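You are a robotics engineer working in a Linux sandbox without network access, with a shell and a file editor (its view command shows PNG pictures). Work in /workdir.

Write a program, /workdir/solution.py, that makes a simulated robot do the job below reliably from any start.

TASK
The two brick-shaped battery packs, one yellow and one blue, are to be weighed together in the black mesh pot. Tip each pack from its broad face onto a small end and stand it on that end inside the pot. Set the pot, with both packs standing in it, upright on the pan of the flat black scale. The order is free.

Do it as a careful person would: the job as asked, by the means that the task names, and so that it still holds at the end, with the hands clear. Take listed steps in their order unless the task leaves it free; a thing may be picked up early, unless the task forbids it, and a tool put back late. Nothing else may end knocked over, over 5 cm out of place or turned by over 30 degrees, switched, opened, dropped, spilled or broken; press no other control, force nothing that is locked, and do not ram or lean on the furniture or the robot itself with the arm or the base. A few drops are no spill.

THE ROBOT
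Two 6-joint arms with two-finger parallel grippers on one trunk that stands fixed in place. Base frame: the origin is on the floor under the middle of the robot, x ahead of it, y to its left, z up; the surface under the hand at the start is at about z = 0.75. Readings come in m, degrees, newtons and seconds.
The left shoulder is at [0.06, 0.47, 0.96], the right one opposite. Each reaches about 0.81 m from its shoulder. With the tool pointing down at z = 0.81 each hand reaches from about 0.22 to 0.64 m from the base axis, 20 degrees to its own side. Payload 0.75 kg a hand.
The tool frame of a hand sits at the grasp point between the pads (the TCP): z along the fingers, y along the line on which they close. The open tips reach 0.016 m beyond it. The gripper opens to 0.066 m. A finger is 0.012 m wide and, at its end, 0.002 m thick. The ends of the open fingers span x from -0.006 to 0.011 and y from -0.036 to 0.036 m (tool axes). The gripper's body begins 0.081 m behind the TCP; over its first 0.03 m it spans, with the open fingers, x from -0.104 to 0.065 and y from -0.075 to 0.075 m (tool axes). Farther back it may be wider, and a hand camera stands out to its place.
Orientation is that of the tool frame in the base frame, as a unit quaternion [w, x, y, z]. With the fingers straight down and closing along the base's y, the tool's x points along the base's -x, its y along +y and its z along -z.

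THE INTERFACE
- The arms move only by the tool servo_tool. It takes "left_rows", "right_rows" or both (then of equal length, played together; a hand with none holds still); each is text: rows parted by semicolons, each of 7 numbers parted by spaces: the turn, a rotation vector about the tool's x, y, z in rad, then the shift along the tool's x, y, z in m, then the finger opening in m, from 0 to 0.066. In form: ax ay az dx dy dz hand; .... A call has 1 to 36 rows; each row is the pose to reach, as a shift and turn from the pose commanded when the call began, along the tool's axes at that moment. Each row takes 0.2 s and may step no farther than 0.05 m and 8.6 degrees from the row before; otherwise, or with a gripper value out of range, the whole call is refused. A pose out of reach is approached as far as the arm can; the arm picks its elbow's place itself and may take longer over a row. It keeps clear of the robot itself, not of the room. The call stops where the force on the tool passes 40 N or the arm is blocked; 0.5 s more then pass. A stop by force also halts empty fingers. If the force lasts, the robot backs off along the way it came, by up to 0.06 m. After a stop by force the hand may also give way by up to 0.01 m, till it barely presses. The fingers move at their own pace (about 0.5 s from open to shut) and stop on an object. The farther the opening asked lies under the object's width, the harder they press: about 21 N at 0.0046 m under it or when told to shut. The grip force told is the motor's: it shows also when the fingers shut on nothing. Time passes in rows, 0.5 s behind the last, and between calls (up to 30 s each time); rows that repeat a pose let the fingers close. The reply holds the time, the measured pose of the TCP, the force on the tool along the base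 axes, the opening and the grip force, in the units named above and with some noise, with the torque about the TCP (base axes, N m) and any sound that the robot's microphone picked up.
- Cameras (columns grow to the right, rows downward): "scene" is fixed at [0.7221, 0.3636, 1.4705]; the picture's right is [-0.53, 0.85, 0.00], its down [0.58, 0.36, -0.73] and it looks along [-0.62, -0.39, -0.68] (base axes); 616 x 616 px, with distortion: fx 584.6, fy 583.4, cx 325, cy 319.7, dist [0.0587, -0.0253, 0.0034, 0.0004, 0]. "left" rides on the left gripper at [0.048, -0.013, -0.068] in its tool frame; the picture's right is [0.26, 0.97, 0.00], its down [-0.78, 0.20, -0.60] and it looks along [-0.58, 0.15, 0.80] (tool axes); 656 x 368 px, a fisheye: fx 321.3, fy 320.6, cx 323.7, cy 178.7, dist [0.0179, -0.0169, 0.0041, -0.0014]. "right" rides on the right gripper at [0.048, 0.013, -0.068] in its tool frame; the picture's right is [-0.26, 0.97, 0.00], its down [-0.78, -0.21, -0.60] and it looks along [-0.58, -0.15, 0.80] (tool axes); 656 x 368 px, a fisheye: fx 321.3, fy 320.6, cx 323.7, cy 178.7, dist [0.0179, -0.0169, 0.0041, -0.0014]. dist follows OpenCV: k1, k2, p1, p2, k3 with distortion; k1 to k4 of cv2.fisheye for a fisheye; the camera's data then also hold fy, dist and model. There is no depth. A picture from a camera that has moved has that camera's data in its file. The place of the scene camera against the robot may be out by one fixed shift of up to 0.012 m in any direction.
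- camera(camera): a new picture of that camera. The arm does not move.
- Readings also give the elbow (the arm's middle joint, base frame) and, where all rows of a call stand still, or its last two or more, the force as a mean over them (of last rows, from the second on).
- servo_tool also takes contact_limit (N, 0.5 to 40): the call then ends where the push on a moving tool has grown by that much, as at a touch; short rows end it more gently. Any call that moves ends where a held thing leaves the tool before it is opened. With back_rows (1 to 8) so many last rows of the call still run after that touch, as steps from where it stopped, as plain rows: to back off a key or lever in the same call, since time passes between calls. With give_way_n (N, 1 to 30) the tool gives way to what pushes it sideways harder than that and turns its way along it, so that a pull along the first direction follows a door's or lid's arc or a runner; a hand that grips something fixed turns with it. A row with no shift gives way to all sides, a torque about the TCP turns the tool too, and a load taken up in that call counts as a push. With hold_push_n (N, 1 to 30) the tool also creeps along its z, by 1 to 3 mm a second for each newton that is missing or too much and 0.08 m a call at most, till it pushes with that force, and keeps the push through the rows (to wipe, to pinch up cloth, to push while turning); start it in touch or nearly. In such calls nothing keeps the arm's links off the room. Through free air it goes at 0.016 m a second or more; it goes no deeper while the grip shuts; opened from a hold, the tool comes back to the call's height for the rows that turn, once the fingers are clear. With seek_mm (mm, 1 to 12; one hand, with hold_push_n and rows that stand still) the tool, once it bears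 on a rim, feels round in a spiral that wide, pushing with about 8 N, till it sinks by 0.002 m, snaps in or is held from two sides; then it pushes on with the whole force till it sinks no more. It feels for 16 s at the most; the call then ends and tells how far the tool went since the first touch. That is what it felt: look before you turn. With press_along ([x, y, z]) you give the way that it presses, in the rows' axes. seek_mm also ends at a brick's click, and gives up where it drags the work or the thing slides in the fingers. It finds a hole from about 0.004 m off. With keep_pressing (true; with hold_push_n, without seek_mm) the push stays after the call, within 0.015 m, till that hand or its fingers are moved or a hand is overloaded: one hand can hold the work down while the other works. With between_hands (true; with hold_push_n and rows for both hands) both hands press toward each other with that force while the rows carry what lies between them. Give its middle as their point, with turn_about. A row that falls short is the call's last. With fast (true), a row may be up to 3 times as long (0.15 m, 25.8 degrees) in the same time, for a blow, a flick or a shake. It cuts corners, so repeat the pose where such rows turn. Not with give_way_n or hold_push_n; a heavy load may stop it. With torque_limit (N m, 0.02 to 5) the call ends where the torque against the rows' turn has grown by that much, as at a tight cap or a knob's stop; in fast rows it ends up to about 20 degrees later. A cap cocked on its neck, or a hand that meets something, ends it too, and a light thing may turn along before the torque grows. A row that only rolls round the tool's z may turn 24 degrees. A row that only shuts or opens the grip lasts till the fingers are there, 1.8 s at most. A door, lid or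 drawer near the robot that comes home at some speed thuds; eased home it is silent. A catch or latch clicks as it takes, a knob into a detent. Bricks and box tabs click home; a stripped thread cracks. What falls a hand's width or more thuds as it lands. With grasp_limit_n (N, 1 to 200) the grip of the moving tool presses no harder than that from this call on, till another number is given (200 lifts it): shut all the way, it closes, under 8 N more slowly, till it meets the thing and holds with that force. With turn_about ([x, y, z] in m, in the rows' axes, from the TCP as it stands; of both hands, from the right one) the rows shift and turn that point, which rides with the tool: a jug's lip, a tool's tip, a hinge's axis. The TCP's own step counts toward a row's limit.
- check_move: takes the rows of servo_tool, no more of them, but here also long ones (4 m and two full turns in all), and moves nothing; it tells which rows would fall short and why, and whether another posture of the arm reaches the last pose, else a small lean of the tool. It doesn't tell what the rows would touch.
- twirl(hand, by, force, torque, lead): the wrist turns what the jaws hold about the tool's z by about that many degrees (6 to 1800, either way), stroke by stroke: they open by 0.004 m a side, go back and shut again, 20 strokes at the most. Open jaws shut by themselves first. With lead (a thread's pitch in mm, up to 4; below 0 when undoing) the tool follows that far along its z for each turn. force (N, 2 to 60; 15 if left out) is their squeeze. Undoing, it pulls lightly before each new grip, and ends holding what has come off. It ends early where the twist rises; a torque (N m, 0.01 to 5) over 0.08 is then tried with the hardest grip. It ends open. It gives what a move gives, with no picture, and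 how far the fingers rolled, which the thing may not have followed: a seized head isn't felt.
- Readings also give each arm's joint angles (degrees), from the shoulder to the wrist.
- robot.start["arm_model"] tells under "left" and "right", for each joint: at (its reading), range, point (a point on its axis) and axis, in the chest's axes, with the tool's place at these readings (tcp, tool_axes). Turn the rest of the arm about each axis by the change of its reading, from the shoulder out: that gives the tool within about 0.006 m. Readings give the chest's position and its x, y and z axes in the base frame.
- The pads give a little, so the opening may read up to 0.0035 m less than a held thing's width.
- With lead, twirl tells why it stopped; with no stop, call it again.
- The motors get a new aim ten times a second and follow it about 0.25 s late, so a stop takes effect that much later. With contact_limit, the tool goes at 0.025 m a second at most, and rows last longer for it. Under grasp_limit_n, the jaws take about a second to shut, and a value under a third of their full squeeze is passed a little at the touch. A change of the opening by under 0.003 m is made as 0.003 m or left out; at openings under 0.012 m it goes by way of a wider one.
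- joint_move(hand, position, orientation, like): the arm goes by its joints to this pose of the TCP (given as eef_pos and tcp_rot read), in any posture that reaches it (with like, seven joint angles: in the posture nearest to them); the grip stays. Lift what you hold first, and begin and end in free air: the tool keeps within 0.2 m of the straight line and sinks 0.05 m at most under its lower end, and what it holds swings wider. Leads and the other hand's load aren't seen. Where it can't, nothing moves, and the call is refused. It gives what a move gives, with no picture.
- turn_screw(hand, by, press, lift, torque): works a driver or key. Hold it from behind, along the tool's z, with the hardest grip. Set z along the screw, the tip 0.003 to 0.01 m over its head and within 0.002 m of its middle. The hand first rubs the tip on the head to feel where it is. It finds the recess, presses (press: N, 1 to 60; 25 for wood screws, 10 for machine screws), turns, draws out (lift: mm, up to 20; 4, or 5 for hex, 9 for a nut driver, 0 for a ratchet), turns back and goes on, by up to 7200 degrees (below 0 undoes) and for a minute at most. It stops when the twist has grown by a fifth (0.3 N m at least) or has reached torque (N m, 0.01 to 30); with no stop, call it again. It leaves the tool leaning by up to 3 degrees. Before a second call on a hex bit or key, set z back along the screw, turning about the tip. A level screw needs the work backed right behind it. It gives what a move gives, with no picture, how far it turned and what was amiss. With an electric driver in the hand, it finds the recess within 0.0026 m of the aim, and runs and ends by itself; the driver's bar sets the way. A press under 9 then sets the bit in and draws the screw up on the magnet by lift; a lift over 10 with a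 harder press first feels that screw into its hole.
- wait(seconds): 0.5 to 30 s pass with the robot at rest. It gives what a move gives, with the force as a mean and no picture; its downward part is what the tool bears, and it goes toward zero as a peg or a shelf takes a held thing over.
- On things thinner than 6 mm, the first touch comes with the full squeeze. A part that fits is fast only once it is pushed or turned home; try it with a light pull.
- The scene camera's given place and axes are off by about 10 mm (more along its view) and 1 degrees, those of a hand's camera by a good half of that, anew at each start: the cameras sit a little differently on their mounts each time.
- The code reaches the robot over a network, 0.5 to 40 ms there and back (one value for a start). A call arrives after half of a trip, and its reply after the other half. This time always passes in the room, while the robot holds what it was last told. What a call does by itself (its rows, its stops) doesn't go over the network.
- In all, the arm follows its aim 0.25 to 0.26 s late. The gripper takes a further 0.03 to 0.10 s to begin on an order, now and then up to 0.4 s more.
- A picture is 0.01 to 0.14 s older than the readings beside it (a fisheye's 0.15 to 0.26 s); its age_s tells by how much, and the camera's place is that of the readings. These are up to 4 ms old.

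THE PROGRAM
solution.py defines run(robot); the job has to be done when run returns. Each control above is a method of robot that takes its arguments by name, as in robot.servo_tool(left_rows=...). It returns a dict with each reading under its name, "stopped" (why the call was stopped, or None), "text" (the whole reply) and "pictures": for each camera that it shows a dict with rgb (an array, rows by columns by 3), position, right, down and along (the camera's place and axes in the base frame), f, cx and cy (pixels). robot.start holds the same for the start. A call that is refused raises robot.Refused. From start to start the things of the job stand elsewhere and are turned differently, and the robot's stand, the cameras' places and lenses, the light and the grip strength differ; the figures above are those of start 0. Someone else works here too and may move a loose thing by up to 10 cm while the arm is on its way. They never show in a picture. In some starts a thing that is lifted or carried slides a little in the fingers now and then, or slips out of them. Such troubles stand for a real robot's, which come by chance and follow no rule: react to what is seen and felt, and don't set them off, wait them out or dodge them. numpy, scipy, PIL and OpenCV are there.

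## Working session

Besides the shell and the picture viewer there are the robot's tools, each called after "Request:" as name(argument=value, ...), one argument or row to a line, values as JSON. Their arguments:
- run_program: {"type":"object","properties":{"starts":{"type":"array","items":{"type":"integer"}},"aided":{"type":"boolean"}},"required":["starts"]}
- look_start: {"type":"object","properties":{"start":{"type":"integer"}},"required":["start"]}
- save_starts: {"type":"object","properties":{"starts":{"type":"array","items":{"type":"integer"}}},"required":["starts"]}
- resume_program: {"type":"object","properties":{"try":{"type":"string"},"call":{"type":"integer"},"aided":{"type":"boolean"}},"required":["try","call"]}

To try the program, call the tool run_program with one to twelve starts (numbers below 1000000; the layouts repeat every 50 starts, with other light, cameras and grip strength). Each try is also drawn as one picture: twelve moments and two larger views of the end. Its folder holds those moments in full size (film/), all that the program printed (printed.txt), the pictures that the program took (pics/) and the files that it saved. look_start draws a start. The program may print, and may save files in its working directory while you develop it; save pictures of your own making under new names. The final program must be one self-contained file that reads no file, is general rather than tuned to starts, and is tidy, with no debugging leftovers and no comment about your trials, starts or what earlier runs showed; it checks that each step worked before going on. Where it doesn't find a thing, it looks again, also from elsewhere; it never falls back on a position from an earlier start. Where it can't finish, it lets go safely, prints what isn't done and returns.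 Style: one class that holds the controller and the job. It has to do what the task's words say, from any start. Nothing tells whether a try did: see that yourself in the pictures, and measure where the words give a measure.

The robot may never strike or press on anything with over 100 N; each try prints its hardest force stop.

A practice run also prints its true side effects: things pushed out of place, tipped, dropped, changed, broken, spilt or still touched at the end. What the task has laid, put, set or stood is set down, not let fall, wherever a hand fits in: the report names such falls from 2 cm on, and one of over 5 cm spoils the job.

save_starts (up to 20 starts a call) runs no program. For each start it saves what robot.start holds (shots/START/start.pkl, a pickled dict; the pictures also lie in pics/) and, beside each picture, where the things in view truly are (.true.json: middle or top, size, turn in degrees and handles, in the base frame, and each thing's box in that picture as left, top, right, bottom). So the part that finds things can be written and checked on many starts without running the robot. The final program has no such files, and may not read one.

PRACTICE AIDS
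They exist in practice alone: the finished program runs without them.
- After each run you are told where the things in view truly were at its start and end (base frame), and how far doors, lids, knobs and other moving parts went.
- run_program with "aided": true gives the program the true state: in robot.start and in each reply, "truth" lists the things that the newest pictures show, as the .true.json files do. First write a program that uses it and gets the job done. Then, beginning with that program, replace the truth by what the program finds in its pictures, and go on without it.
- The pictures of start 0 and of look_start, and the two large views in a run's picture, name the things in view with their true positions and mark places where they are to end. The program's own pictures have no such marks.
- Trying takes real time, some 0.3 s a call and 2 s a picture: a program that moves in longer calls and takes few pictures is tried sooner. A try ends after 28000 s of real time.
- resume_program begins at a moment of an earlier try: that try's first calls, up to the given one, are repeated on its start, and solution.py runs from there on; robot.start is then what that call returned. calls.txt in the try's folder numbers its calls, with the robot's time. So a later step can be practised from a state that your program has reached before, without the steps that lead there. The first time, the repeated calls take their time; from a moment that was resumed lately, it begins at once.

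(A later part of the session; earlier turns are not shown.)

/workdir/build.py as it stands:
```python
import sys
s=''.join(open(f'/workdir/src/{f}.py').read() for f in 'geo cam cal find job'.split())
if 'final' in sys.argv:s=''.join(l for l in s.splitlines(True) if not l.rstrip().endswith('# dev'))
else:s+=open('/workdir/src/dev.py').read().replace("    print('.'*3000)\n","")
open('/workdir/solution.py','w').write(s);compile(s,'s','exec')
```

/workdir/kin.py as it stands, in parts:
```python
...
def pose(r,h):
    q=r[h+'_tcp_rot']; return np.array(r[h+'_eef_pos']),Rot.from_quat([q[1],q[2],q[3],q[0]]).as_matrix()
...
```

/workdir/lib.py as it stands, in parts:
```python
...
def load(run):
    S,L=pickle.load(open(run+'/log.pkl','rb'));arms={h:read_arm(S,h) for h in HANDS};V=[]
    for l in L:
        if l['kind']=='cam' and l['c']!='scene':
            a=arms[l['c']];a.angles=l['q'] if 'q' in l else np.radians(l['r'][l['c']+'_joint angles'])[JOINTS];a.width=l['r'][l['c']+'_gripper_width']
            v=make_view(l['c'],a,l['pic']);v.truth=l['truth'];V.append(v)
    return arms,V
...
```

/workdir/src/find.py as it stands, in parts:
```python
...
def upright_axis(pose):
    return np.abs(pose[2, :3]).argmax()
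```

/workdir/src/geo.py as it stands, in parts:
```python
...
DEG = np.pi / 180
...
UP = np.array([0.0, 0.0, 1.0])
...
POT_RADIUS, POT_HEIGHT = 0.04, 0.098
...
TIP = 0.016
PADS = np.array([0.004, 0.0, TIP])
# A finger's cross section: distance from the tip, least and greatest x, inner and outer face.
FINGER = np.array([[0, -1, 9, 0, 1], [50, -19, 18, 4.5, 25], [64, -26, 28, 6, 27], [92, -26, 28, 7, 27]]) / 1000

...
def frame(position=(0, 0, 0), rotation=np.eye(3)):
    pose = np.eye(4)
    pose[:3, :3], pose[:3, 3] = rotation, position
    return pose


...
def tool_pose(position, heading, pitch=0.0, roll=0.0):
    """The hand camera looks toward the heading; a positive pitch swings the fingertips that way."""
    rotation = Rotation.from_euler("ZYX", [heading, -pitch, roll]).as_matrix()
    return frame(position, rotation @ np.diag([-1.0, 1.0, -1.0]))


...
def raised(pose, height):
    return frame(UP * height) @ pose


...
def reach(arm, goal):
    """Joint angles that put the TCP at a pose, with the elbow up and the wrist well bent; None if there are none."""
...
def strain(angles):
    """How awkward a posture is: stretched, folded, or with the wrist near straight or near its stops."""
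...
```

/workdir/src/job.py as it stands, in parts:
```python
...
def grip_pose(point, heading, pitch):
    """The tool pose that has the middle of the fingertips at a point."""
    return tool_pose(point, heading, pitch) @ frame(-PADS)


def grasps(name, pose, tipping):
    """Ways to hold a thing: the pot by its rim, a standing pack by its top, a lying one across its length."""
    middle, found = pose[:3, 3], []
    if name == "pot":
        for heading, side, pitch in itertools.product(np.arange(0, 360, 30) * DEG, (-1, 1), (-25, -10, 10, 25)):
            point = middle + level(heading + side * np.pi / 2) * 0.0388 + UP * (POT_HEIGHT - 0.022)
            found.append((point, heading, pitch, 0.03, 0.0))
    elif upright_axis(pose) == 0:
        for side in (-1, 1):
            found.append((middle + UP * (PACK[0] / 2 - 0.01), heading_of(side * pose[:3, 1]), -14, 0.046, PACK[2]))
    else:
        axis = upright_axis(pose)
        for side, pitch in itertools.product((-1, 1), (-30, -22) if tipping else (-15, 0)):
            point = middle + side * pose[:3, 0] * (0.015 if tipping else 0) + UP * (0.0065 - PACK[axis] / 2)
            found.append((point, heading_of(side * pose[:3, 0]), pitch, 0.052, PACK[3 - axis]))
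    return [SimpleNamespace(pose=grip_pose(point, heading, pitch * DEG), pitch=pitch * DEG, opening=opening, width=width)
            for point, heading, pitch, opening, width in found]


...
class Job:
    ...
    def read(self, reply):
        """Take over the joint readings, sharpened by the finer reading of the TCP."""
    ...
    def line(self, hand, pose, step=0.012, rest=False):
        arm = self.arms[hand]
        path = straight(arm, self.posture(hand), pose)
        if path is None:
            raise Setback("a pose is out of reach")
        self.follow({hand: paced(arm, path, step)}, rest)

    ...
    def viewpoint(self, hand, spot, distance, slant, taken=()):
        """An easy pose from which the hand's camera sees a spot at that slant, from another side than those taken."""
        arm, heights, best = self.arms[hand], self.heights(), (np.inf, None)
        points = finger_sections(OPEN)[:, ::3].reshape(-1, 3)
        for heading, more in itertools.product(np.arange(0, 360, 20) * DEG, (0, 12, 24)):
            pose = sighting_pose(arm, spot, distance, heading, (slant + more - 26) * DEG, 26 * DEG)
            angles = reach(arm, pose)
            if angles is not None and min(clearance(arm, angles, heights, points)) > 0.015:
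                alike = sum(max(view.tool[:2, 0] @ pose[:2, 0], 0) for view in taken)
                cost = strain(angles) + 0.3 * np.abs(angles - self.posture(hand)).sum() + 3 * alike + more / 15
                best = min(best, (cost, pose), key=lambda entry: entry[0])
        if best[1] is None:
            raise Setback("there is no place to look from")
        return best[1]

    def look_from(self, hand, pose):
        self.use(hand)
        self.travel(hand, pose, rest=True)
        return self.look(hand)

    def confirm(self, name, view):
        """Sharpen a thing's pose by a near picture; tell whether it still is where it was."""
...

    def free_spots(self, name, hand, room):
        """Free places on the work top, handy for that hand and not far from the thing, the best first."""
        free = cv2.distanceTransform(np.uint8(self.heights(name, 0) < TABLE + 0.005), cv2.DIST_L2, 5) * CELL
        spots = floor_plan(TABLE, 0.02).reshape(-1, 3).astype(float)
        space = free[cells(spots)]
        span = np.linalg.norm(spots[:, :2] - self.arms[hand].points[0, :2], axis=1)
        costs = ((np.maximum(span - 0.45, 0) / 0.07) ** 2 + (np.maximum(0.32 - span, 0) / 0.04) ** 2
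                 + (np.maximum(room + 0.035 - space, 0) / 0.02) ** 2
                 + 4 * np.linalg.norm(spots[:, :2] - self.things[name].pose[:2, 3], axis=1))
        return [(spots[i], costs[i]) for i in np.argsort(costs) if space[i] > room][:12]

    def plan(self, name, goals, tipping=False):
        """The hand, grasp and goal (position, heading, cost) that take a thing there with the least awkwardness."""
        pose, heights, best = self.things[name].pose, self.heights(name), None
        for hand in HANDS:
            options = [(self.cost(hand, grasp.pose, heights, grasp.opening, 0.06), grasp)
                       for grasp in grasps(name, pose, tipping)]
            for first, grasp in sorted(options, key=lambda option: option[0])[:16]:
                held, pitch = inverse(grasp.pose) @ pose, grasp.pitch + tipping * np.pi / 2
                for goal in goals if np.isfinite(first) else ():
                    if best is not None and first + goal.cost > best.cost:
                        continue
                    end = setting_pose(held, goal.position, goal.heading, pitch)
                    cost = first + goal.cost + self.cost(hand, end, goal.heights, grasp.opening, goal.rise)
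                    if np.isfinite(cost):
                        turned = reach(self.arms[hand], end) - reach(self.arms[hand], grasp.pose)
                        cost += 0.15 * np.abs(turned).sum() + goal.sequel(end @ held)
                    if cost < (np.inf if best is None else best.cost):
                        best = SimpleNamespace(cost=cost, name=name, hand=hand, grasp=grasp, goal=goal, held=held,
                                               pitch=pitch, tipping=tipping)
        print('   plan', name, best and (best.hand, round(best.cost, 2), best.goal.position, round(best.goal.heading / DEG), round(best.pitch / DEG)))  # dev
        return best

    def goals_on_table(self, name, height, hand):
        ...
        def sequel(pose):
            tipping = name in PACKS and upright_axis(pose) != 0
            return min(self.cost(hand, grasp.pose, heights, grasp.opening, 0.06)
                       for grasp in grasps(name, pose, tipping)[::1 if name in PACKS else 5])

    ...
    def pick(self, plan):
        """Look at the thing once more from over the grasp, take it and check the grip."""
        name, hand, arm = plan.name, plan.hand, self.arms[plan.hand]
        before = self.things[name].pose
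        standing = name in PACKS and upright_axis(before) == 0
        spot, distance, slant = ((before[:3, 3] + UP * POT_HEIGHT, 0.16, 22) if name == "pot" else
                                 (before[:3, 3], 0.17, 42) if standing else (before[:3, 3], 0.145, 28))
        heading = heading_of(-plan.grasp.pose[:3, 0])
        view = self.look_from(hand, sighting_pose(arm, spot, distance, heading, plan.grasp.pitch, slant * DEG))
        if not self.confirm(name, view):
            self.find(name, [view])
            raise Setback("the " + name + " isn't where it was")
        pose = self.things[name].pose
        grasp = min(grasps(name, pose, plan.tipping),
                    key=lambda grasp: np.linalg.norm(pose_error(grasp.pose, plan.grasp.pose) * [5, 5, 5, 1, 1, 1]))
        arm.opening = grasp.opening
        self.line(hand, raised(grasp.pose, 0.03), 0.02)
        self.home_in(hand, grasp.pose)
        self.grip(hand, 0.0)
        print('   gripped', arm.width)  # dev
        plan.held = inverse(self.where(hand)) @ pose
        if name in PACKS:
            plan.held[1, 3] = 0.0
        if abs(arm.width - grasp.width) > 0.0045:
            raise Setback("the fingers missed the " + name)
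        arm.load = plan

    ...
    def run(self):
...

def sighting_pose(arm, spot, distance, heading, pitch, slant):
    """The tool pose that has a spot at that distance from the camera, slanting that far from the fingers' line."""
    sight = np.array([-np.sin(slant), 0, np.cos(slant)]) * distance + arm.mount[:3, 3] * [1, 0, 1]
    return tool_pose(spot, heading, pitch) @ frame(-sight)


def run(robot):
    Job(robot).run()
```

```bash
cd /workdir && cat src/cam.py src/cal.py
```

```text
# ---------------------------------------------------------------- cameras

def make_view(hand, arm, picture):
    view = SimpleNamespace(
        hand=hand, rgb=picture["rgb"], angles=arm.angles.copy(), opening=arm.width,
        layers=colour_layers(picture["rgb"]), slopes={},
        focal=np.float32([picture["f"], picture["fy"]]), centre=np.float32([picture["cx"], picture["cy"]]),
        bend=np.float32([*picture["dist"][3::-1], 1.0]),
        slack=inverse(forward(arm, arm.angles)[0]) @ camera_pose(picture) @ inverse(arm.seat))
    place_view(view, arm)
    view.clear = clear_mask(view)
    return view


def colour_layers(rgb):
    """Brightness, and how yellow and how blue each pixel is against the picture's overall cast."""
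    rgb = rgb.astype(np.float32)
    cast = np.median(rgb[::8, ::8].reshape(-1, 3), axis=0) + 5
    red, green, blue = cv2.split(cv2.GaussianBlur(rgb, (0, 0), 0.6) * (cast.mean() / cast))
    level = np.maximum(np.maximum(red, green), blue) + 40
    tints = {"yellow": np.minimum(np.minimum(red, green) - blue, 2 * (green - blue) - 1.1 * (red - blue)),
             "blue": np.minimum(blue - red, 3 * (blue - green))}
    layers = {colour: np.clip(tint / level - 0.04, 0, 0.4) for colour, tint in tints.items()}
    return dict(layers, shade=np.log(rgb.mean(2) + 20))


def place_view(view, arm):
    """Work out where the tool and the camera truly were, by the arm's calibration."""
    view.tool = forward(arm, view.angles + arm.offsets)[0] @ view.slack
    view.pose = view.tool @ arm.mount


def to_pixels(view, local):
    across = np.hypot(local[..., 0], local[..., 1]) + 1e-12
    angle = np.arctan2(across, local[..., 2])
    radius = angle * np.polyval(view.bend, np.minimum(angle, 1.5) ** 2)
    return local[..., :2] * (radius / across)[..., None] * view.focal + view.centre


def project(view, points):
    return to_pixels(view, (points - view.pose[:3, 3]) @ view.pose[:3, :3])


def camera_rays(view, pixels):
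    flat = (np.asarray(pixels, float) - view.centre) / view.focal
    radius = np.linalg.norm(flat, axis=-1, keepdims=True) + 1e-12
    angle = radius
    for _ in range(6):
        angle = radius / np.polyval(view.bend, angle ** 2)
    return np.concatenate([flat * np.sin(angle) / radius, np.cos(angle)], axis=-1)


def drop_to(view, pixels, height):
    """Where the pixels' rays meet the level plane at that height."""
    rays = camera_rays(view, pixels) @ view.pose[:3, :3].T
    return view.pose[:3, 3] + rays * ((height - view.pose[2, 3]) / np.minimum(rays[..., 2], -0.02))[..., None]


def match_views(views):
    """Pairs of rays (view, view, ray, ray) that look at the same spot of the work top."""
    sift = cv2.SIFT_create(900, contrastThreshold=0.012)
    found = []
    for view in views:
        keys, codes = sift.detectAndCompute(cv2.cvtColor(view.rgb, cv2.COLOR_RGB2GRAY), None)
        pixels = np.array([key.pt for key in keys]) - 0.25
        spots = drop_to(view, pixels, TABLE + 0.015)
        near = np.linalg.norm(spots - view.pose[:3, 3], axis=1) < 0.7
        found.append((pixels[near], spots[near], np.sqrt(codes / codes.sum(1, keepdims=True))[near]))
    pairs = []
    for i, j in itertools.combinations(range(len(views)), 2):
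        (pixels_i, spots_i, codes_i), (pixels_j, spots_j, codes_j) = found[i], found[j]
        if min(len(pixels_i), len(pixels_j)) < 10:
            continue
        unlike = 1 - codes_i @ codes_j.T
        best, two = unlike.argmin(1), np.partition(unlike, 1, axis=1)[:, :2]
        good = (two[:, 0] < 0.55 * two[:, 1]) & (unlike.argmin(0)[best] == np.arange(len(best)))
        good &= np.linalg.norm(spots_i - spots_j[best], axis=1) < 0.09
        good &= np.linalg.norm(pixels_i - pixels_j[best], axis=1) > 5
        if good.sum() >= 6:
            for a, b in zip(camera_rays(views[i], pixels_i[good][:60]), camera_rays(views[j], pixels_j[best[good]][:60])):
                pairs.append((i, j, a, b))
    return [np.array(column) for column in zip(*pairs)]


def ray_gaps(views, pairs):
    """By how many pixels the two rays of each pair miss each other."""
    poses = np.array([view.pose for view in views])
    first, second = poses[pairs[0]], poses[pairs[1]]
    a = np.einsum("nij,nj->ni", first[:, :3, :3], pairs[2])
    b = np.einsum("nij,nj->ni", second[:, :3, :3], pairs[3])
    base = second[:, :3, 3] - first[:, :3, 3]
    spread = np.sqrt((np.cross(base, a) ** 2 + np.cross(base, b) ** 2).sum(1))
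    return (base * np.cross(a, b)).sum(1) / spread * views[0].focal[0]


# ---------------------------------------------------------------- fitting outlines to edges

def sample(image, pixels):
    flat = pixels.reshape(len(pixels), -1, 2).astype(np.float32)
    values = cv2.remap(image, flat, None, cv2.INTER_LINEAR, borderValue=0)
    return values.reshape(pixels.shape[:-1] + image.shape[2:])


def strokes(corners, count=1):
    """A chain of straight lines, each cut into short strokes of three points."""
    corners = np.asarray(corners, float)
    along = np.linspace(0.1, 0.9, 3 * count).reshape(count, 3, 1)
    return np.concatenate([a + (b - a) * along for a, b in zip(corners, corners[1:])])


def ring(radius, height, count=24):
    angles = np.linspace(0, 2 * np.pi, 3 * count, endpoint=False).reshape(count, 3)
    return np.stack([radius * np.cos(angles), radius * np.sin(angles), np.full_like(angles, height)], -1)


def level_poses(places):
    """Poses from rows of x, y, z and the turn about the vertical."""
    poses = np.tile(np.eye(4), (len(places), 1, 1))
    poses[:, :3, 3] = places[:, :3]
    if places.shape[1] > 3:
        poses[:, :3, :3] = Rotation.from_rotvec(places[:, 3:4] * UP).as_matrix()
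    return poses


def edge_steps(view, layer, poses, outline, blur):
    """For each pose and stroke: how much the layer steps up across it, and whether it is in sight."""
    local = inverse(view.pose) @ poses
    points = outline.reshape(-1, 3) @ local[:, :3, :3].transpose(0, 2, 1) + local[:, None, :3, 3]
    pixels = to_pixels(view, points.astype(np.float32)).reshape(len(poses), -1, 3, 2)
    width = blur * view.focal[0] / np.linalg.norm(local[0, :3, 3] + outline.mean((0, 1)) @ local[0, :3, :3].T)
    width = 0.8 * 2.0 ** np.clip(np.round(np.log2(width / 0.8)), 0, 4)
    if (layer, width) not in view.slopes:
        smooth = cv2.GaussianBlur(view.layers[layer], (0, 0), width) * (0.31 * np.hypot(width, 1))
        view.slopes[layer, width] = cv2.merge([cv2.Sobel(smooth, -1, 1, 0), cv2.Sobel(smooth, -1, 0, 1)])
    slope = sample(view.slopes[layer, width], pixels).mean(2)
    along = pixels[:, :, 2] - pixels[:, :, 0]
    step = (slope[..., 0] * along[..., 1] - slope[..., 1] * along[..., 0]) / (np.hypot(*along.T).T + 1e-6)
    return step, sample(view.clear, pixels).min(2)


def edge_score(views, poses, outline, blur):
    """The share of an outline that lies on edges, whichever side of them is the brighter."""
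    total = weight = 0
    for view in views:
        step, seen = edge_steps(view, "shade", poses, outline, blur)
        total = total + (seen * (np.abs(step) / (np.abs(step) + 0.1) - 0.3)).mean(1)
        weight = weight + seen.mean(1)
    return total / max(np.median(weight), 0.6) + 0.3


def climb(score, guess, spread, count=160):
    """Seek the parameters with the best score, in ever narrower clouds of trials and ever sharper pictures."""
    random = np.random.default_rng(0)
    trials = guess + np.array(spread) * random.uniform(-1, 1, (4 * count, len(guess)))
    coarse = max(spread[:3]) / 5
    for stage in range(9):
        blur = max(coarse * 0.6 ** stage, 0.0003)
        best = trials[np.argsort(-score(trials, blur))[:count // 10]]
        scatter = (best - best.mean(0)) / np.sqrt(len(best))
        trials = best[:4].mean(0) + random.normal(size=(count, len(best))) @ scatter * 1.1
        trials += random.normal(size=trials.shape) * spread * 0.1 * 0.6 ** stage
    found = best[:8].mean(0)
    return found, score(found[None], blur)[0]


# ---------------------------------------------------------------- calibration

def finger_sections(opening):
    """The corners of both fingers, level by level from the tips, in the tool frame."""
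    levels = [np.interp(np.linspace(0, 0.092, 24), FINGER[:, 0], column) for column in FINGER.T]
    return np.array([[[(x, side * (opening / 2 + y), TIP - back) for x in (low, high) for y in (inner, outer)]
                      for back, low, high, inner, outer in zip(*levels)] for side in (-1, 1)])


def clear_mask(view):
    """1 where the picture shows the room, 0 where the fingers or the lens's edge hide it."""
    mask = np.zeros(view.rgb.shape[:2], np.uint8)
    cv2.circle(mask, np.int32(view.centre).tolist(), 335, 1, -1)
    for finger in project(view, carry(view.tool, finger_sections(view.opening))):
        for level in range(len(finger) - 1):
            cv2.fillConvexPoly(mask, cv2.convexHull(np.int32(finger[level:level + 2].reshape(-1, 2))), 0)
    return cv2.erode(mask, np.ones((9, 9), np.uint8), borderValue=0).astype(np.float32)


def find_fingertips(views):
    """The pixels of one hand's fingertip corners, from pictures in which only the room changes."""
    view = copy(views[0])
    shade = np.percentile([other.layers["shade"] for other in views], 70, axis=0).astype(np.float32)
    view.layers, view.slopes, view.clear = {"shade": shade}, {}, np.ones_like(shade)
    fingers = finger_sections(view.opening)
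    outline = np.concatenate([strokes([finger[4, 0], finger[0, 0], finger[0, 2], finger[4, 3]][::side], 3)
                              for finger, side in zip(fingers, (1, -1))])

    def score(shifts, blur):
        return np.abs(edge_steps(view, "shade", view.tool @ level_poses(shifts), outline, blur)[0].mean(1))

    shift, _ = climb(score, np.zeros(3), [0.02] * 3, 400)
    return project(view, carry(view.tool, fingers[:, 0] + shift))


def landmark(thing, height):
    """A found thing's pixel in each of its pictures, and the height that it is known to have."""
    return [(view, project(view, thing.pose[:3, 3])) for view in thing.views], height


def calibrate(arms, views, pairs, fingertips, landmarks, scales):
    """Fit each arm's joint offsets and camera mount, so that all pictures tell the same."""
    spread = np.r_[np.radians([1, 1, 1, 3, 1.5, 4]), [0.008] * 3, [0.5 * DEG] * 3]
    first = {hand: next(view for view in views if view.hand == hand) for hand in HANDS}

    def apply(scaled):
        for hand, values in zip(HANDS, scaled.reshape(2, -1)):
            arm = arms[hand]
            arm.scaled, values = values.copy(), values * spread
            arm.offsets, arm.mount = values[:6], arm.seat @ frame(values[6:9], turn(values[9:]))
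        for view in views:
            place_view(view, arms[view.hand])

    def misses(scaled, weight):
        apply(scaled)
        tips = [project(first[hand], carry(first[hand].tool, finger_sections(first[hand].opening)[:, 0])) - pixels
                for hand, pixels in fingertips.items()]
        spots = [np.array([drop_to(view, pixel, height) for view, pixel in sightings]) for sightings, height in landmarks]
        scatter = [(spot - spot.mean(0)).ravel() / 0.0004 for spot in spots]
        return np.concatenate([ray_gaps(views, pairs) * weight, np.ravel(tips), *scatter, scaled])

    scaled = np.concatenate([arms[hand].scaled for hand in HANDS])
    for scale in scales:
        apply(scaled)
        weight = 0.5 / scale / (1 + (0.5 * ray_gaps(views, pairs) / scale) ** 2)
        scaled = least_squares(misses, scaled, args=(weight,), max_nfev=3).x
    apply(scaled)
    return (np.abs(ray_gaps(views, pairs)) < 1.5).sum()
```

```bash
cd /workdir && cat src/find.py src/dev.py lib.py
```

```text
# ---------------------------------------------------------------- finding the things

def floor_plan(height, cell):
    """A grid of points over the part of the work top within the arms' reach."""
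    x, y = np.meshgrid(np.arange(0.13, 0.68, cell), np.arange(-0.62, 0.62, cell))
    return np.stack([x, y, np.full_like(x, height)], -1).astype(np.float32)


def level_edges(views, plan, faint=0.04):
    """The edges that the pictures agree on at one height, as vectors of twice their direction."""
    total, weight = 0, 0.5
    for view in views:
        local = (plan - np.float32(view.pose[:3, 3])) @ np.float32(view.pose[:3, :3])
        pixels = to_pixels(view, local)
        steep = (view.pose[2, 3] - plan[0, 0, 2]) / np.linalg.norm(local, axis=-1)
        seen = cv2.erode(sample(view.clear, pixels), np.ones((5, 5))) * np.clip(3 * steep - 1, 0, 1)
        shade = cv2.GaussianBlur(sample(view.layers["shade"], pixels), (0, 0), 0.8)
        slope = (cv2.Sobel(shade, -1, 1, 0) + 1j * cv2.Sobel(shade, -1, 0, 1)) ** 2
        total, weight = total + seen * slope / (np.abs(slope) + faint), weight + seen
    return (total / weight).astype(np.complex64)


def outline_votes(edges, outline, cell):
    """How well an outline fits the edges, for each cell that its middle may lie in."""
    half = int(np.abs(outline[..., :2]).max() / cell) + 2
    kernel = np.zeros((2 * half + 1, 2 * half + 1), np.complex64)
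    along = (outline[:, 2, :2] - outline[:, 0, :2]) @ [1, 1j]
    columns, rows = np.int32(np.round(outline[..., :2] / cell) + half).T
    np.add.at(kernel, (rows, columns), -(along / np.abs(along)) ** 2 / rows.size)
    return sum(cv2.filter2D(part(edges).copy(), -1, part(kernel).copy(), borderType=cv2.BORDER_CONSTANT)
               for part in (np.real, np.imag))


def best_views(views, spot, radius, count):
    """The pictures that show a spot best: near, from above and uncovered."""
    def merit(view):
        away = view.pose[:3, 3] - spot
        seen = sample(view.clear, project(view, spot + ring(radius, 0.0, 4))).mean()
        return seen * max(away[2], 0) ** 0.5 / np.linalg.norm(away) ** 1.5
    return [view for view in sorted(views, key=merit, reverse=True)[:count] if merit(view) > 0]


def scale_outline():
    """The top's border, the tare button and the display."""
    box = np.array([[1, 1, 0], [-1, 1, 0], [-1, -1, 0], [1, -1, 0], [1, 1, 0]])
    return np.concatenate([strokes(box * [0.108, 0.084, 0], 5), ring(0.009, 0.0, 4) + [-0.086, -0.055, 0],
                           strokes(box * [0.0127, 0.031, 0] + [-0.0855, 0, 0], 4)])


def pot_outline():
    """The inner and outer border of the rim's ring and of the foot's."""
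    return np.concatenate([ring(radius, height) for height in (POT_HEIGHT - 0.002, 0.003) for radius in (0.0372, 0.0404)])


def score_of(name, views, poses, blur):
    if name in PACKS:
        return pack_score(views, name, poses, blur)
    return edge_score(views, poses, pot_outline() if name == "pot" else scale_outline(), blur)


def refit(name, views, pose, spread):
    """Shift a thing (along x, y, z) and turn it (about the vertical) till it fits the pictures."""
    rest = frame(rotation=pose[:3, :3])
    place, fit = climb(lambda places, blur: score_of(name, views, level_poses(places) @ rest, blur),
                       np.r_[pose[:3, 3], 0.0][:len(spread)], spread)
    return SimpleNamespace(pose=level_poses(place[None])[0] @ rest, fit=fit, views=views)


def refit_held(name, view, held, spread):
    """How a held thing lies in the fingers, where it may have slid or turned."""
    def poses(slides):
        moves = np.tile(np.eye(4), (len(slides), 1, 1))
        moves[:, :3, :3], moves[:, :3, 3] = Rotation.from_rotvec(slides[:, 3:]).as_matrix(), slides[:, :3]
        return frame(PADS) @ moves @ frame(-PADS) @ held

    def score(slides, blur):
        return score_of(name, [view], view.tool @ poses(slides), blur) - 0.01 * ((slides / spread) ** 2).sum(1)

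    slide, fit = climb(score, np.zeros(6), spread, 400)
    print('   slide', name, slide[:3] * 1000, slide[3:] / DEG, round(fit, 2), score(np.zeros((1, 6)), .0003))  # dev
    return poses(slide[None])[0], fit


def find_scale(views):
    """The middle of the scale's top, with x pointing away from the display."""
    plan = floor_plan(TABLE + SCALE[2], 0.003)
    edges, trials = level_edges(views, plan), []
    for heading in np.arange(0, 360, 3) * DEG:
        votes = outline_votes(edges, scale_outline() @ turn(UP * heading).T, 0.003)
        trials.append((votes.max(), heading, votes.argmax()))
    _, heading, cell = max(trials)
    guess = frame(plan.reshape(-1, 3)[cell], turn(UP * heading))
    near = best_views(views, guess[:3, 3], 0.07, 6)
    return [refit("scale", near, guess, [0.008, 0.008, 0.008, 0.05])] if near else []


def find_pot(views, floors):
    """The middle of the upright pot's foot, for each height that it may stand at."""
    found = []
    for floor in floors:
        votes = [outline_votes(level_edges(views, floor_plan(floor + part[0, 0, 2], 0.002)), part, 0.002)
                 for part in np.split(pot_outline(), 2)]
        votes = np.prod([np.maximum(cv2.dilate(part, np.ones((3, 3))), 0) for part in votes], axis=0)
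        guess = frame(floor_plan(floor, 0.002).reshape(-1, 3)[cv2.blur(votes, (3, 3)).argmax()])
        near = best_views(views, guess[:3, 3] + UP * POT_HEIGHT, POT_RADIUS, 4)
        if near:
            found.append(refit("pot", near, guess, [0.005, 0.005, 0.005]))
            print('   votes', floor, votes.max(), found[-1].fit)  # dev
    return found


def sleeve_outline():
    """Strokes round the four coloured faces of a pack, with each one's own face and the face beyond it."""
    outline, own, beyond = [], [], []
    for face in range(4):
        (y0, z0), (y1, z1) = np.roll([(1, -1), (1, 1), (-1, 1), (-1, -1)], -face, axis=0)[:2]
        corners = np.array([(1, y0, z0), (-1, y0, z0), (-1, y1, z1), (1, y1, z1), (1, y0, z0)]) * SLEEVE / 2
        outline.append(strokes(corners, 2))
        own += [face] * 8
        beyond += np.repeat([(face - 1) % 4, 4, (face + 1) % 4, 4], 2).tolist()
    return np.concatenate(outline), np.array(own), np.array(beyond)


def pack_score(views, colour, poses, blur):
    """The share of the sleeve's visible border at which its colour ends, for each pose of the pack."""
    outline, own, beyond = sleeve_outline()
    total = weight = 0
    for view in views:
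        eye = np.einsum("nji,nj->ni", poses[:, :3, :3], view.pose[:3, 3] - poses[:, :3, 3])
        facing = np.c_[eye[:, 1:], -eye[:, 1:], 0 * eye[:, 0]] - np.r_[SLEEVE[1:], SLEEVE[1:], 1] / 2
        facing = np.clip(facing / np.linalg.norm(eye, axis=1, keepdims=True), 0, 1)
        shown = np.minimum(facing[:, own] * 4, 1) * np.where(beyond == 4, facing[:, own], 1) * (facing[:, beyond] == 0)
        tint, seen = edge_steps(view, colour, poses, outline, blur)
        shade = np.abs(edge_steps(view, "shade", poses, outline, blur)[0])
        match = 0.7 * tint / (np.abs(tint) + 0.08) + 0.3 * shade / (shade + 0.2)
        total = total + (shown * seen * (match - 0.3)).sum(1) / shown.sum(1).clip(1)
        weight = weight + (shown * seen).sum(1) / shown.sum(1).clip(1)
    return total / max(np.median(weight), 0.6) + 0.3


def colour_spots(views, colour):
    """Middles of the largest patches of a colour over the work top, as (picture, pixel)."""
    spots = []
    for view in views:
        mask = np.uint8((view.layers[colour] > 0.1) & (view.clear > 0))
        _, _, stats, middles = cv2.connectedComponentsWithStats(cv2.dilate(mask, np.ones((7, 7))))
        for area, pixel in zip(stats[1:, 4], middles[1:]):
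            spot = drop_to(view, pixel, TABLE + 0.02)
            away = np.linalg.norm(spot - view.pose[:3, 3])
            size = area * (away / view.focal[0]) ** 2
            if 0.15 < spot[0] < 0.66 and abs(spot[1]) < 0.62 and 0.0004 < size < 0.006 and away < 0.45:
                spots.append((min(size, 0.0018) / away, view, pixel, spot))
    chosen = []
    for _, view, pixel, spot in sorted(spots, key=lambda entry: -entry[0]):
        if all(np.linalg.norm(spot - other) > 0.04 for _, _, other in chosen):
            chosen.append((view, pixel, spot))
    return [(view, pixel) for view, pixel, _ in chosen[:3]]


def find_pack(views, colour, floors):
    """The poses that a pack may have at each patch of its colour, resting on any of its faces."""
    found = []
    for view, pixel in colour_spots(views, colour):
        others = best_views(views, drop_to(view, pixel, TABLE + 0.02), 0.025, 3)
        near = [view] + [other for other in others if other is not view][:2]
        for floor, (axis, rest) in itertools.product(floors(view, pixel), enumerate(RESTS)):
            guess = frame(drop_to(view, pixel, floor + PACK[axis] / 2)) @ rest
            rough = refit(colour, near, guess, [0.012, 0.012, 0.002, np.pi / 2])
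            found.append(refit(colour, near, rough.pose, [0.003, 0.003, 0.003, 0.15]))
            found[-1].fit -= 0.08 * (axis == 1)
    return found


def upright_axis(pose):
    return np.abs(pose[2, :3]).argmax()


import pickle, time, traceback
np.set_printoptions(precision=2, suppress=True, linewidth=200)
class Log:
    def __init__(s): s.views=[];s.things=[];s.truth=None;s.t=0;s.pic=0;s.calls=0;s.moves=[]
    def view(s,v): v.truth=s.truth;v.n=s.calls;s.views.append(v)
    def thing(s,name,t,tag='found'):
        full={'pot':'pen pot','scale':'parts scale'}.get(name,name+' battery pack');err=''
        for T in [T for v in t.views[::-1] for T in v.truth or []]:
            if T['name']==full and 'centre' in T:
                c=carry(t.pose,{'pot':(0,0,.049),'scale':(0,0,-.009)}.get(name,(0,0,0)));err='err %s tilt %s'%((c-T['centre'])*1000,T.get('tilt'));break
        print('  #%d t%.0f'%(s.calls,s.t),tag,name,t.pose[:3,3]*1000,'up',upright_axis(t.pose),'fit %.2f'%t.fit,err)
        s.things.append((tag,name,t.pose.copy(),t.fit,[v.n for v in t.views]))
LOG=Log()
class Spy:
    def __init__(s,r): s.r=r;s.start=r.start;s.Refused=r.Refused
    def __getattr__(s,k):
        def f(**kw):
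            r=getattr(s.r,k)(**kw);LOG.calls+=1;LOG.t=r.get('time_s',LOG.t)
            if k=='camera':LOG.truth=r.get('truth')
            else:LOG.moves.append((LOG.calls,{a:b for a,b in r.items() if a not in('pictures','text','truth')},{h:a.aim.copy() for h,a in LOG.job.arms.items()}))
            return r
        return f
def run(robot):
    job=LOG.job=Job(Spy(robot))
    try: job.run()
    except Exception: traceback.print_exc(file=__import__('sys').stdout)
    for v in LOG.views: v.layers=None;v.slopes={};v.clear=None
    for a in job.arms.values(): a.load=None
    pickle.dump((job.arms,LOG.views,LOG.things,LOG.moves,job.clutter),open('job.pkl','wb'))
    print('.'*3000)
import pickle,sys,time,glob,os
for f in os.environ.get('PARTS','geo cam cal find').split(): exec(open(f'/workdir/src/{f}.py').read())
np.set_printoptions(precision=2,suppress=True,linewidth=200)
def load(run):
    S,L=pickle.load(open(run+'/log.pkl','rb'));arms={h:read_arm(S,h) for h in HANDS};V=[]
    for l in L:
        if l['kind']=='cam' and l['c']!='scene':
            a=arms[l['c']];a.angles=l['q'] if 'q' in l else np.radians(l['r'][l['c']+'_joint angles'])[JOINTS];a.width=l['r'][l['c']+'_gripper_width']
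            v=make_view(l['c'],a,l['pic']);v.truth=l['truth'];V.append(v)
    return arms,V
def truth(V,name):
    for v in V:
        for t in v.truth or []:
            if t['name']==name and 'centre' in t:return t

def draw(v,pose,outline,col=(255,0,0),zoom=2,size=200):
    u=project(v,carry(pose,outline)).reshape(-1,2);c=(u.min(0)+u.max(0))/2;zoom=min(4,size*.8/np.ptp(u,axis=0).max());M=np.array([[zoom,0,size/2-c[0]*zoom],[0,zoom,size/2-c[1]*zoom]])
    im=cv2.warpAffine(np.uint8((v.rgb/255)**.7*255),M,(size,size),flags=cv2.INTER_CUBIC)
    for p in u:cv2.circle(im,np.int32(np.round(M@[*p,1])).tolist(),1,col,-1)
    return im
def grid(ims,cols,out='m.png'):
    ims=ims+[ims[0]*0]*(-len(ims)%cols);cv2.imwrite(out,np.vstack([np.hstack(ims[k:k+cols]) for k in range(0,len(ims),cols)])[...,::-1])
```

View /workdir/start0/pics/000_scene.png

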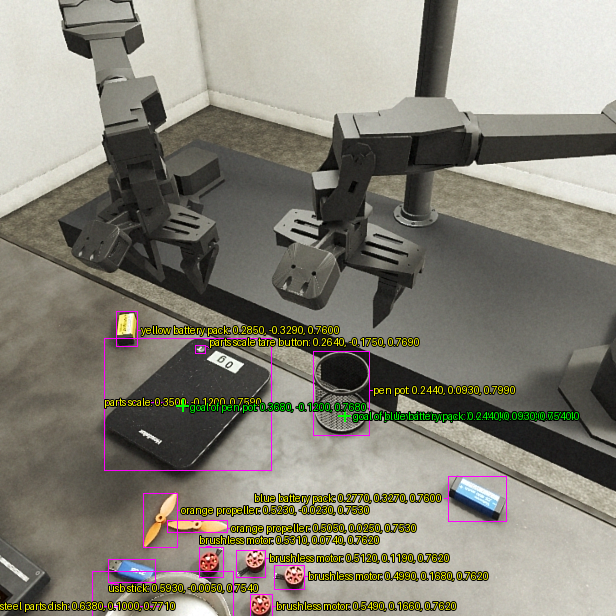

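```bash
cd /workdir && ls runs runs/009_start3 && cat runs/009_start3/printed.txt | head -60 && cat runs/009_start3/calls.txt | tail -5 | cut -c1-300
```

```text
runs:
003_start0
004_start0
005_start0
005_start6
006_start1
006_start3
007_start3
008_start3
008_start8
009_start3

runs/009_start3:
calls.txt
film
film.png
job.pkl
pics
printed.txt
solution.py
   find scale [0.69]
  #36 t50 found scale [ 394.11 -120.55  765.89] up 2 fit 0.69 err [-5.89 -0.55 -2.11] tilt 0
   votes 0.75 0.35579267 0.6500168668367805
   votes 0.768 0.096623816 0.5454152951030038
   find pot [0.65 0.55]
  #36 t50 found pot [408.7  107.05 753.04] up 2 fit 0.65 err [-3.3   0.05  3.04] tilt 0
   find blue [0.45 0.57 0.71 0.22 0.14 0.16 0.16 0.1  0.15 0.34 0.31 0.41]
  #36 t50 found blue [301.06 345.13 760.07] up 2 fit 0.71 err [-3.94  1.13  0.07] tilt 0
   find yellow [0.38 0.57 0.65]
  #36 t50 found yellow [ 472.11 -293.1   760.63] up 2 fit 0.65 err [-6.89 -0.1   0.63] tilt 0
calibrated 1256 [(array([ 0.61,  0.29,  0.02, -2.33,  0.89,  3.27]), array([  1.87,   2.46, -14.57])), (array([-0.08, -0.26,  0.57,  0.24,  0.82,  2.61]), array([4.5 , 6.28, 0.91]))]
  #36 t50 found scale [ 393.58 -119.8   766.81] up 2 fit 0.69 err [-6.42  0.2  -1.19] tilt 0
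  #36 t50 found pot [409.46 107.71 750.76] up 2 fit 0.66 err [-2.54  0.71  0.76] tilt 0
  #36 t50 found blue [301.11 345.71 759.21] up 2 fit 0.71 err [-3.89  1.71 -0.79] tilt 0
  #36 t50 found yellow [ 471.81 -292.29  761.3 ] up 2 fit 0.66 err [-7.19  0.71  1.3 ] tilt 0
   plan pot ('right', np.float64(2.06), array([ 0.41, -0.12,  0.77]), 300, -25)
Setback: there is no clear way for the right hand
33 45.3 s camera
34 49.9 s servo_tool
35 49.9 s camera
36 49.9 s camera
37 64.0 s servo_tool
```

```bash
cd /workdir && python - <<'E'
s=open('src/job.py').read()
s=s.replace('''    return [SimpleNamespace(pose=grip_pose(point, heading, pitch * DEG), pitch=pitch * DEG, opening=opening, width=width)
            for point, heading, pitch, opening, width in found]
''','''    return [SimpleNamespace(pose=grip_pose(point, heading, pitch * DEG), pitch=pitch * DEG, opening=opening, width=width,
                            sighting=sighting_pose(spot, distance, heading, pitch * DEG, slant * DEG))
            for point, heading, pitch, opening, width in found]
''')
s=s.replace('''    middle, found = pose[:3, 3], []
    if name == "pot":
''','''    middle, found = pose[:3, 3], []
    if name == "pot":
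        spot, distance, slant = middle + UP * POT_HEIGHT, 0.16, 22
''')
s=s.replace('''    elif upright_axis(pose) == 0:
        for side in (-1, 1):
''','''    elif upright_axis(pose) == 0:
        spot, distance, slant = middle, 0.17, 42
        for side in (-1, 1):
''')
s=s.replace('''    else:
        axis = upright_axis(pose)
        for side, pitch''','''    else:
        spot, distance, slant, axis = middle, 0.145, 28, upright_axis(pose)
        for side, pitch''')
a=s.index('def sighting_pose'); b=s.index('def run(robot)')
s=s[:a]+s[b:]
s=s.replace('''def grasps(name''','''def sighting_pose(spot, distance, heading, pitch, slant):
    """The tool pose that has a spot at that distance from the camera, slanting that far from the fingers' line."""
    sight = np.array([-np.sin(slant), 0, np.cos(slant)]) * distance + CAMERA
    return tool_pose(spot, heading, pitch) @ frame(-sight)


def grasps(name''')
s=s.replace("sighting_pose(arm, spot, distance, heading, (slant","sighting_pose(spot, distance, heading, (slant")
a=s.index('        before = self.things[name].pose\n'); b=s.index('        if not self.confirm(name, view):\n            self.find')
s=s[:a]+'        view = self.look_from(hand, plan.grasp.sighting)\n'+s[b:]
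s=s.replace('''            options = [(self.cost(hand, grasp.pose, heights, grasp.opening, 0.06), grasp)
                       for grasp in grasps(name, pose, tipping)]''','''            options = [(self.grasp_cost(hand, grasp, heights), grasp) for grasp in grasps(name, pose, tipping)]''')
s=s.replace('''            return min(self.cost(hand, grasp.pose, heights, grasp.opening, 0.06)
                       for grasp''','''            return min(self.grasp_cost(hand, grasp, heights)
                       for grasp''')
s=s.replace('''    def free_spots(''','''    def grasp_cost(self, hand, grasp, heights):
        cost = self.cost(hand, grasp.pose, heights, grasp.opening, 0.06)
        return cost + 0.5 * strain(reach(self.arms[hand], raised(grasp.sighting, 0.02))) if np.isfinite(cost) else cost

    def free_spots(''')
open('src/job.py','w').write(s)
g=open('src/geo.py').read()
g=g.replace("PADS = np.array([0.004, 0.0, TIP])\n","PADS = np.array([0.004, 0.0, TIP])\nCAMERA = np.array([0.048, 0.0, -0.068])\n")
open('src/geo.py','w').write(g)
E
python build.py
```

```text
(no output)
```

Request:
run_program(
  starts=[3],
  aided=true,
)

```text
start 3: the program ran to its end; ended at 50 s after 36 calls; force stops 0; side effects: none; picture: runs/010_start3/film.png
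truly, at the start (base frame, m): yellow battery pack middle [0.479, -0.293, 0.76], turned -115.0 degrees; pen pot top [0.412, 0.107, 0.754], turned 176.0 degrees; blue battery pack middle [0.305, 0.344, 0.76], turned -66.0 degrees; pen pot middle [0.412, 0.107, 0.799], turned 176.0 degrees; parts scale pan top [0.418, -0.12, 0.768], turned -90.0 degrees; parts scale middle [0.4, -0.12, 0.759], turned -90.0 degrees; parts scale tare button middle [0.314, -0.175, 0.769], slid to -0.0 (shut 0.0, open 0.002); orange propeller middle [0.573, -0.023, 0.753], turned 13.0 degrees; orange propeller middle [0.555, 0.025, 0.753], turned -62.0 degrees; usb stick middle [0.643, -0.005, 0.754], turned -75.0 degrees; brushless motor middle [0.581, 0.074, 0.762], turned -170.0 degrees; brushless motor middle [0.548, 0.168, 0.762], turned -70.0 degrees; brushless motor middle [0.562, 0.119, 0.762], turned -25.0 degrees; throttle dial middle [0.732, -0.226, 0.787], turned to 0.0 degrees (shut 0.0, open 180.0); brushless motor middle [0.599, 0.166, 0.762], turned 60.0 degrees; alcohol spray trigger middle [0.804, -0.015, 0.93], turned to -0.0 degrees (shut 0.0, open 20.0)
truly, at the end (base frame, m): blue battery pack middle [0.305, 0.344, 0.76], turned -66.0 degrees; pen pot middle [0.412, 0.107, 0.799], turned 176.0 degrees; vented cover middle [0.419, 0.671, 0.796], turned -90.0 degrees; drone frame middle [0.415, 0.687, 0.78], turned -90.0 degrees; parts scale tare button middle [0.314, -0.175, 0.769], slid to -0.0 (shut 0.0, open 0.002); parts scale middle [0.4, -0.12, 0.759], turned -90.0 degrees; keypad zero key middle [0.623, 0.447, 0.755], slid to -0.0 (shut 0.0, open 0.001); right arrow key middle [0.622, 0.481, 0.755], slid to -0.0 (shut 0.0, open 0.001); keypad point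 key middle [0.624, 0.42, 0.755], slid to -0.0 (shut 0.0, open 0.001); down arrow key middle [0.621, 0.5, 0.755], slid to -0.0 (shut 0.0, open 0.001); left arrow key middle [0.62, 0.518, 0.755], slid to -0.0 (shut 0.0, open 0.001); right control key middle [0.619, 0.548, 0.755], slid to -0.0 (shut 0.0, open 0.001); keypad enter key middle [0.634, 0.401, 0.756], slid to -0.0 (shut 0.0, open 0.001); keypad one key middle [0.641, 0.457, 0.756], slid to -0.0 (shut 0.0, open 0.001); keypad two key middle [0.641, 0.439, 0.756], slid to -0.0 (shut 0.0, open 0.001); menu key middle [0.618, 0.573, 0.755], slid to -0.0 (shut 0.0, open 0.001)
truly, parts that move: parts scale tare button slides from 0 (shut) to 2 (open) mm: -0 at the start, -0 to -0 on the way, -0 at the end; throttle dial turns from 0 (shut) to 180 (open) degrees: 0 at the start, 0 to 0 on the way, 0 at the end; alcohol spray trigger turns from 0 (shut) to 20 (open) degrees: -0 at the start, -0 to -0 on the way, -0 at the end; keypad point key slides from 0 (shut) to 1 (open) mm: -0 at the start, -0 to -0 on the way, -0 at the end; keypad zero key slides from 0 (shut) to 1 (open) mm: -0 at the start, -0 to -0 on the way, -0 at the end; keypad enter key slides from 0 (shut) to 1 (open) mm: -0 at the start, -0 to -0 on the way, -0 at the end; right arrow key slides from 0 (shut) to 1 (open) mm: -0 at the start, -0 to -0 on the way, -0 at the end; keypad three key slides from 0 (shut) to 1 (open) mm: -0 at the start, -0 to -0 on the way, -0 at the end
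   find scale [0.68]
  #36 t50 found scale [ 396.8  -123.24  766.33] up 2 fit 0.68 err [-3.2  -3.24 -1.67] tilt 0
   votes 0.75 0.35963872 0.6563369483190156
   votes 0.768 0.08007679 0.5060343951092864
   find pot [0.66 0.51]
  #36 t50 found pot [408.54 108.   750.41] up 2 fit 0.66 err [-3.46  1.    0.41] tilt 0
   find blue [0.44 0.58 0.71 0.22 0.08 0.1  0.12 0.08 0.22 0.33 0.2  0.34]
  #36 t50 found blue [300.87 345.67 759.06] up 2 fit 0.71 err [-4.13  1.67 -0.94] tilt 0
   find yellow [0.38 0.56 0.66]
  #36 t50 found yellow [ 473.57 -296.11  761.17] up 2 fit 0.66 err [-5.43 -3.11  1.17] tilt 0
calibrated 1297 [(array([ 0.68,  0.34,  0.08, -2.33,  0.85,  3.31]), array([  1.86,   2.4 , -14.51])), (array([-0.56, -0.21,  0.55,  0.23,  0.82,  2.58]), array([4.55, 6.23, 0.92]))]
  #36 t50 found scale [ 396.62 -122.79  766.88] up 2 fit 0.68 err [-3.38 -2.79 -1.12] tilt 0
  #36 t50 found pot [408.1  108.21 750.94] up 2 fit 0.66 err [-3.9   1.21  0.94] tilt 0
  #36 t50 found blue [300.68 345.7  759.39] up 2 fit 0.71 err [-4.32  1.7  -0.61] tilt 0
  #36 t50 found yellow [ 473.29 -295.56  761.44] up 2 fit 0.66 err [-5.71 -2.56  1.44] tilt 0
   plan pot None
   plan pot None
```

```bash
cd /workdir && ls shots | tr '\n' ' ' && ls shots/3 shots/3/pics && python - <<'E'
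import json,glob
for f in glob.glob('shots/3/pics/*scene*.true.json')+glob.glob('shots/3/*scene*.true.json'):
    d=json.load(open(f))
    T=d if isinstance(d,list) else d.get('things',d)
    for t in T:
        if any(k in t['name'] for k in('pack','pot','scale','dish','propel')): print(t)
E
```

```text
0 1 10 11 12 13 14 15 16 17 18 19 2 20 21 22 23 24 25 26 27 28 29 3 4 5 6 7 8 9 shots/3:
pics
start.pkl

shots/3/pics:
000_left.json
000_left.png
000_left.true.json
000_right.json
000_right.png
000_right.true.json
000_scene.json
000_scene.png
000_scene.true.json
{'name': 'yellow battery pack', 'centre': [0.479, -0.293, 0.76], 'size': [0.07, 0.026, 0.02], 'yaw': -115.0, 'tilt': 0, 'foot_top_z': [0.75, 0.77], 'box': [218, 235, 252, 263]}
{'name': 'pen pot', 'top': [0.412, 0.107, 0.754], 'size': [0.055, 0.055], 'yaw': 176.0}
{'name': 'blue battery pack', 'centre': [0.305, 0.344, 0.76], 'size': [0.07, 0.026, 0.02], 'yaw': -66.0, 'tilt': 0, 'foot_top_z': [0.75, 0.77], 'box': [275, 530, 318, 602]}
{'name': 'pen pot', 'centre': [0.412, 0.107, 0.799], 'size': [0.08, 0.08, 0.098], 'yaw': 176.0, 'tilt': 0, 'foot_top_z': [0.75, 0.848], 'box': [196, 333, 265, 430]}
{'name': 'parts scale pan', 'top': [0.418, -0.12, 0.768], 'size': [0.146, 0.14], 'yaw': -90.0}
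{'name': 'parts scale', 'centre': [0.4, -0.12, 0.759], 'size': [0.17, 0.22, 0.018], 'yaw': -90.0, 'tilt': 0, 'foot_top_z': [0.75, 0.768], 'box': [188, 272, 335, 339]}
{'name': 'parts scale tare button', 'centre': [0.314, -0.175, 0.769], 'handles': [[0.314, -0.175, 0.771]], 'moves': 'slides', 'axis': [0.0, 0.0, -1.0], 'now': -0.0, 'shut_open': [0.0, 0.002], 'box': [315, 281, 326, 288]}
{'name': 'orange propeller', 'centre': [0.573, -0.023, 0.753], 'size': [0.08, 0.014, 0.006], 'yaw': 13.0, 'tilt': 0, 'foot_top_z': [0.75, 0.756], 'box': [116, 337, 171, 346]}
{'name': 'orange propeller', 'centre': [0.555, 0.025, 0.753], 'size': [0.08, 0.014, 0.006], 'yaw': -62.0, 'tilt': 0, 'foot_top_z': [0.75, 0.756], 'box': [138, 347, 156, 380]}
```

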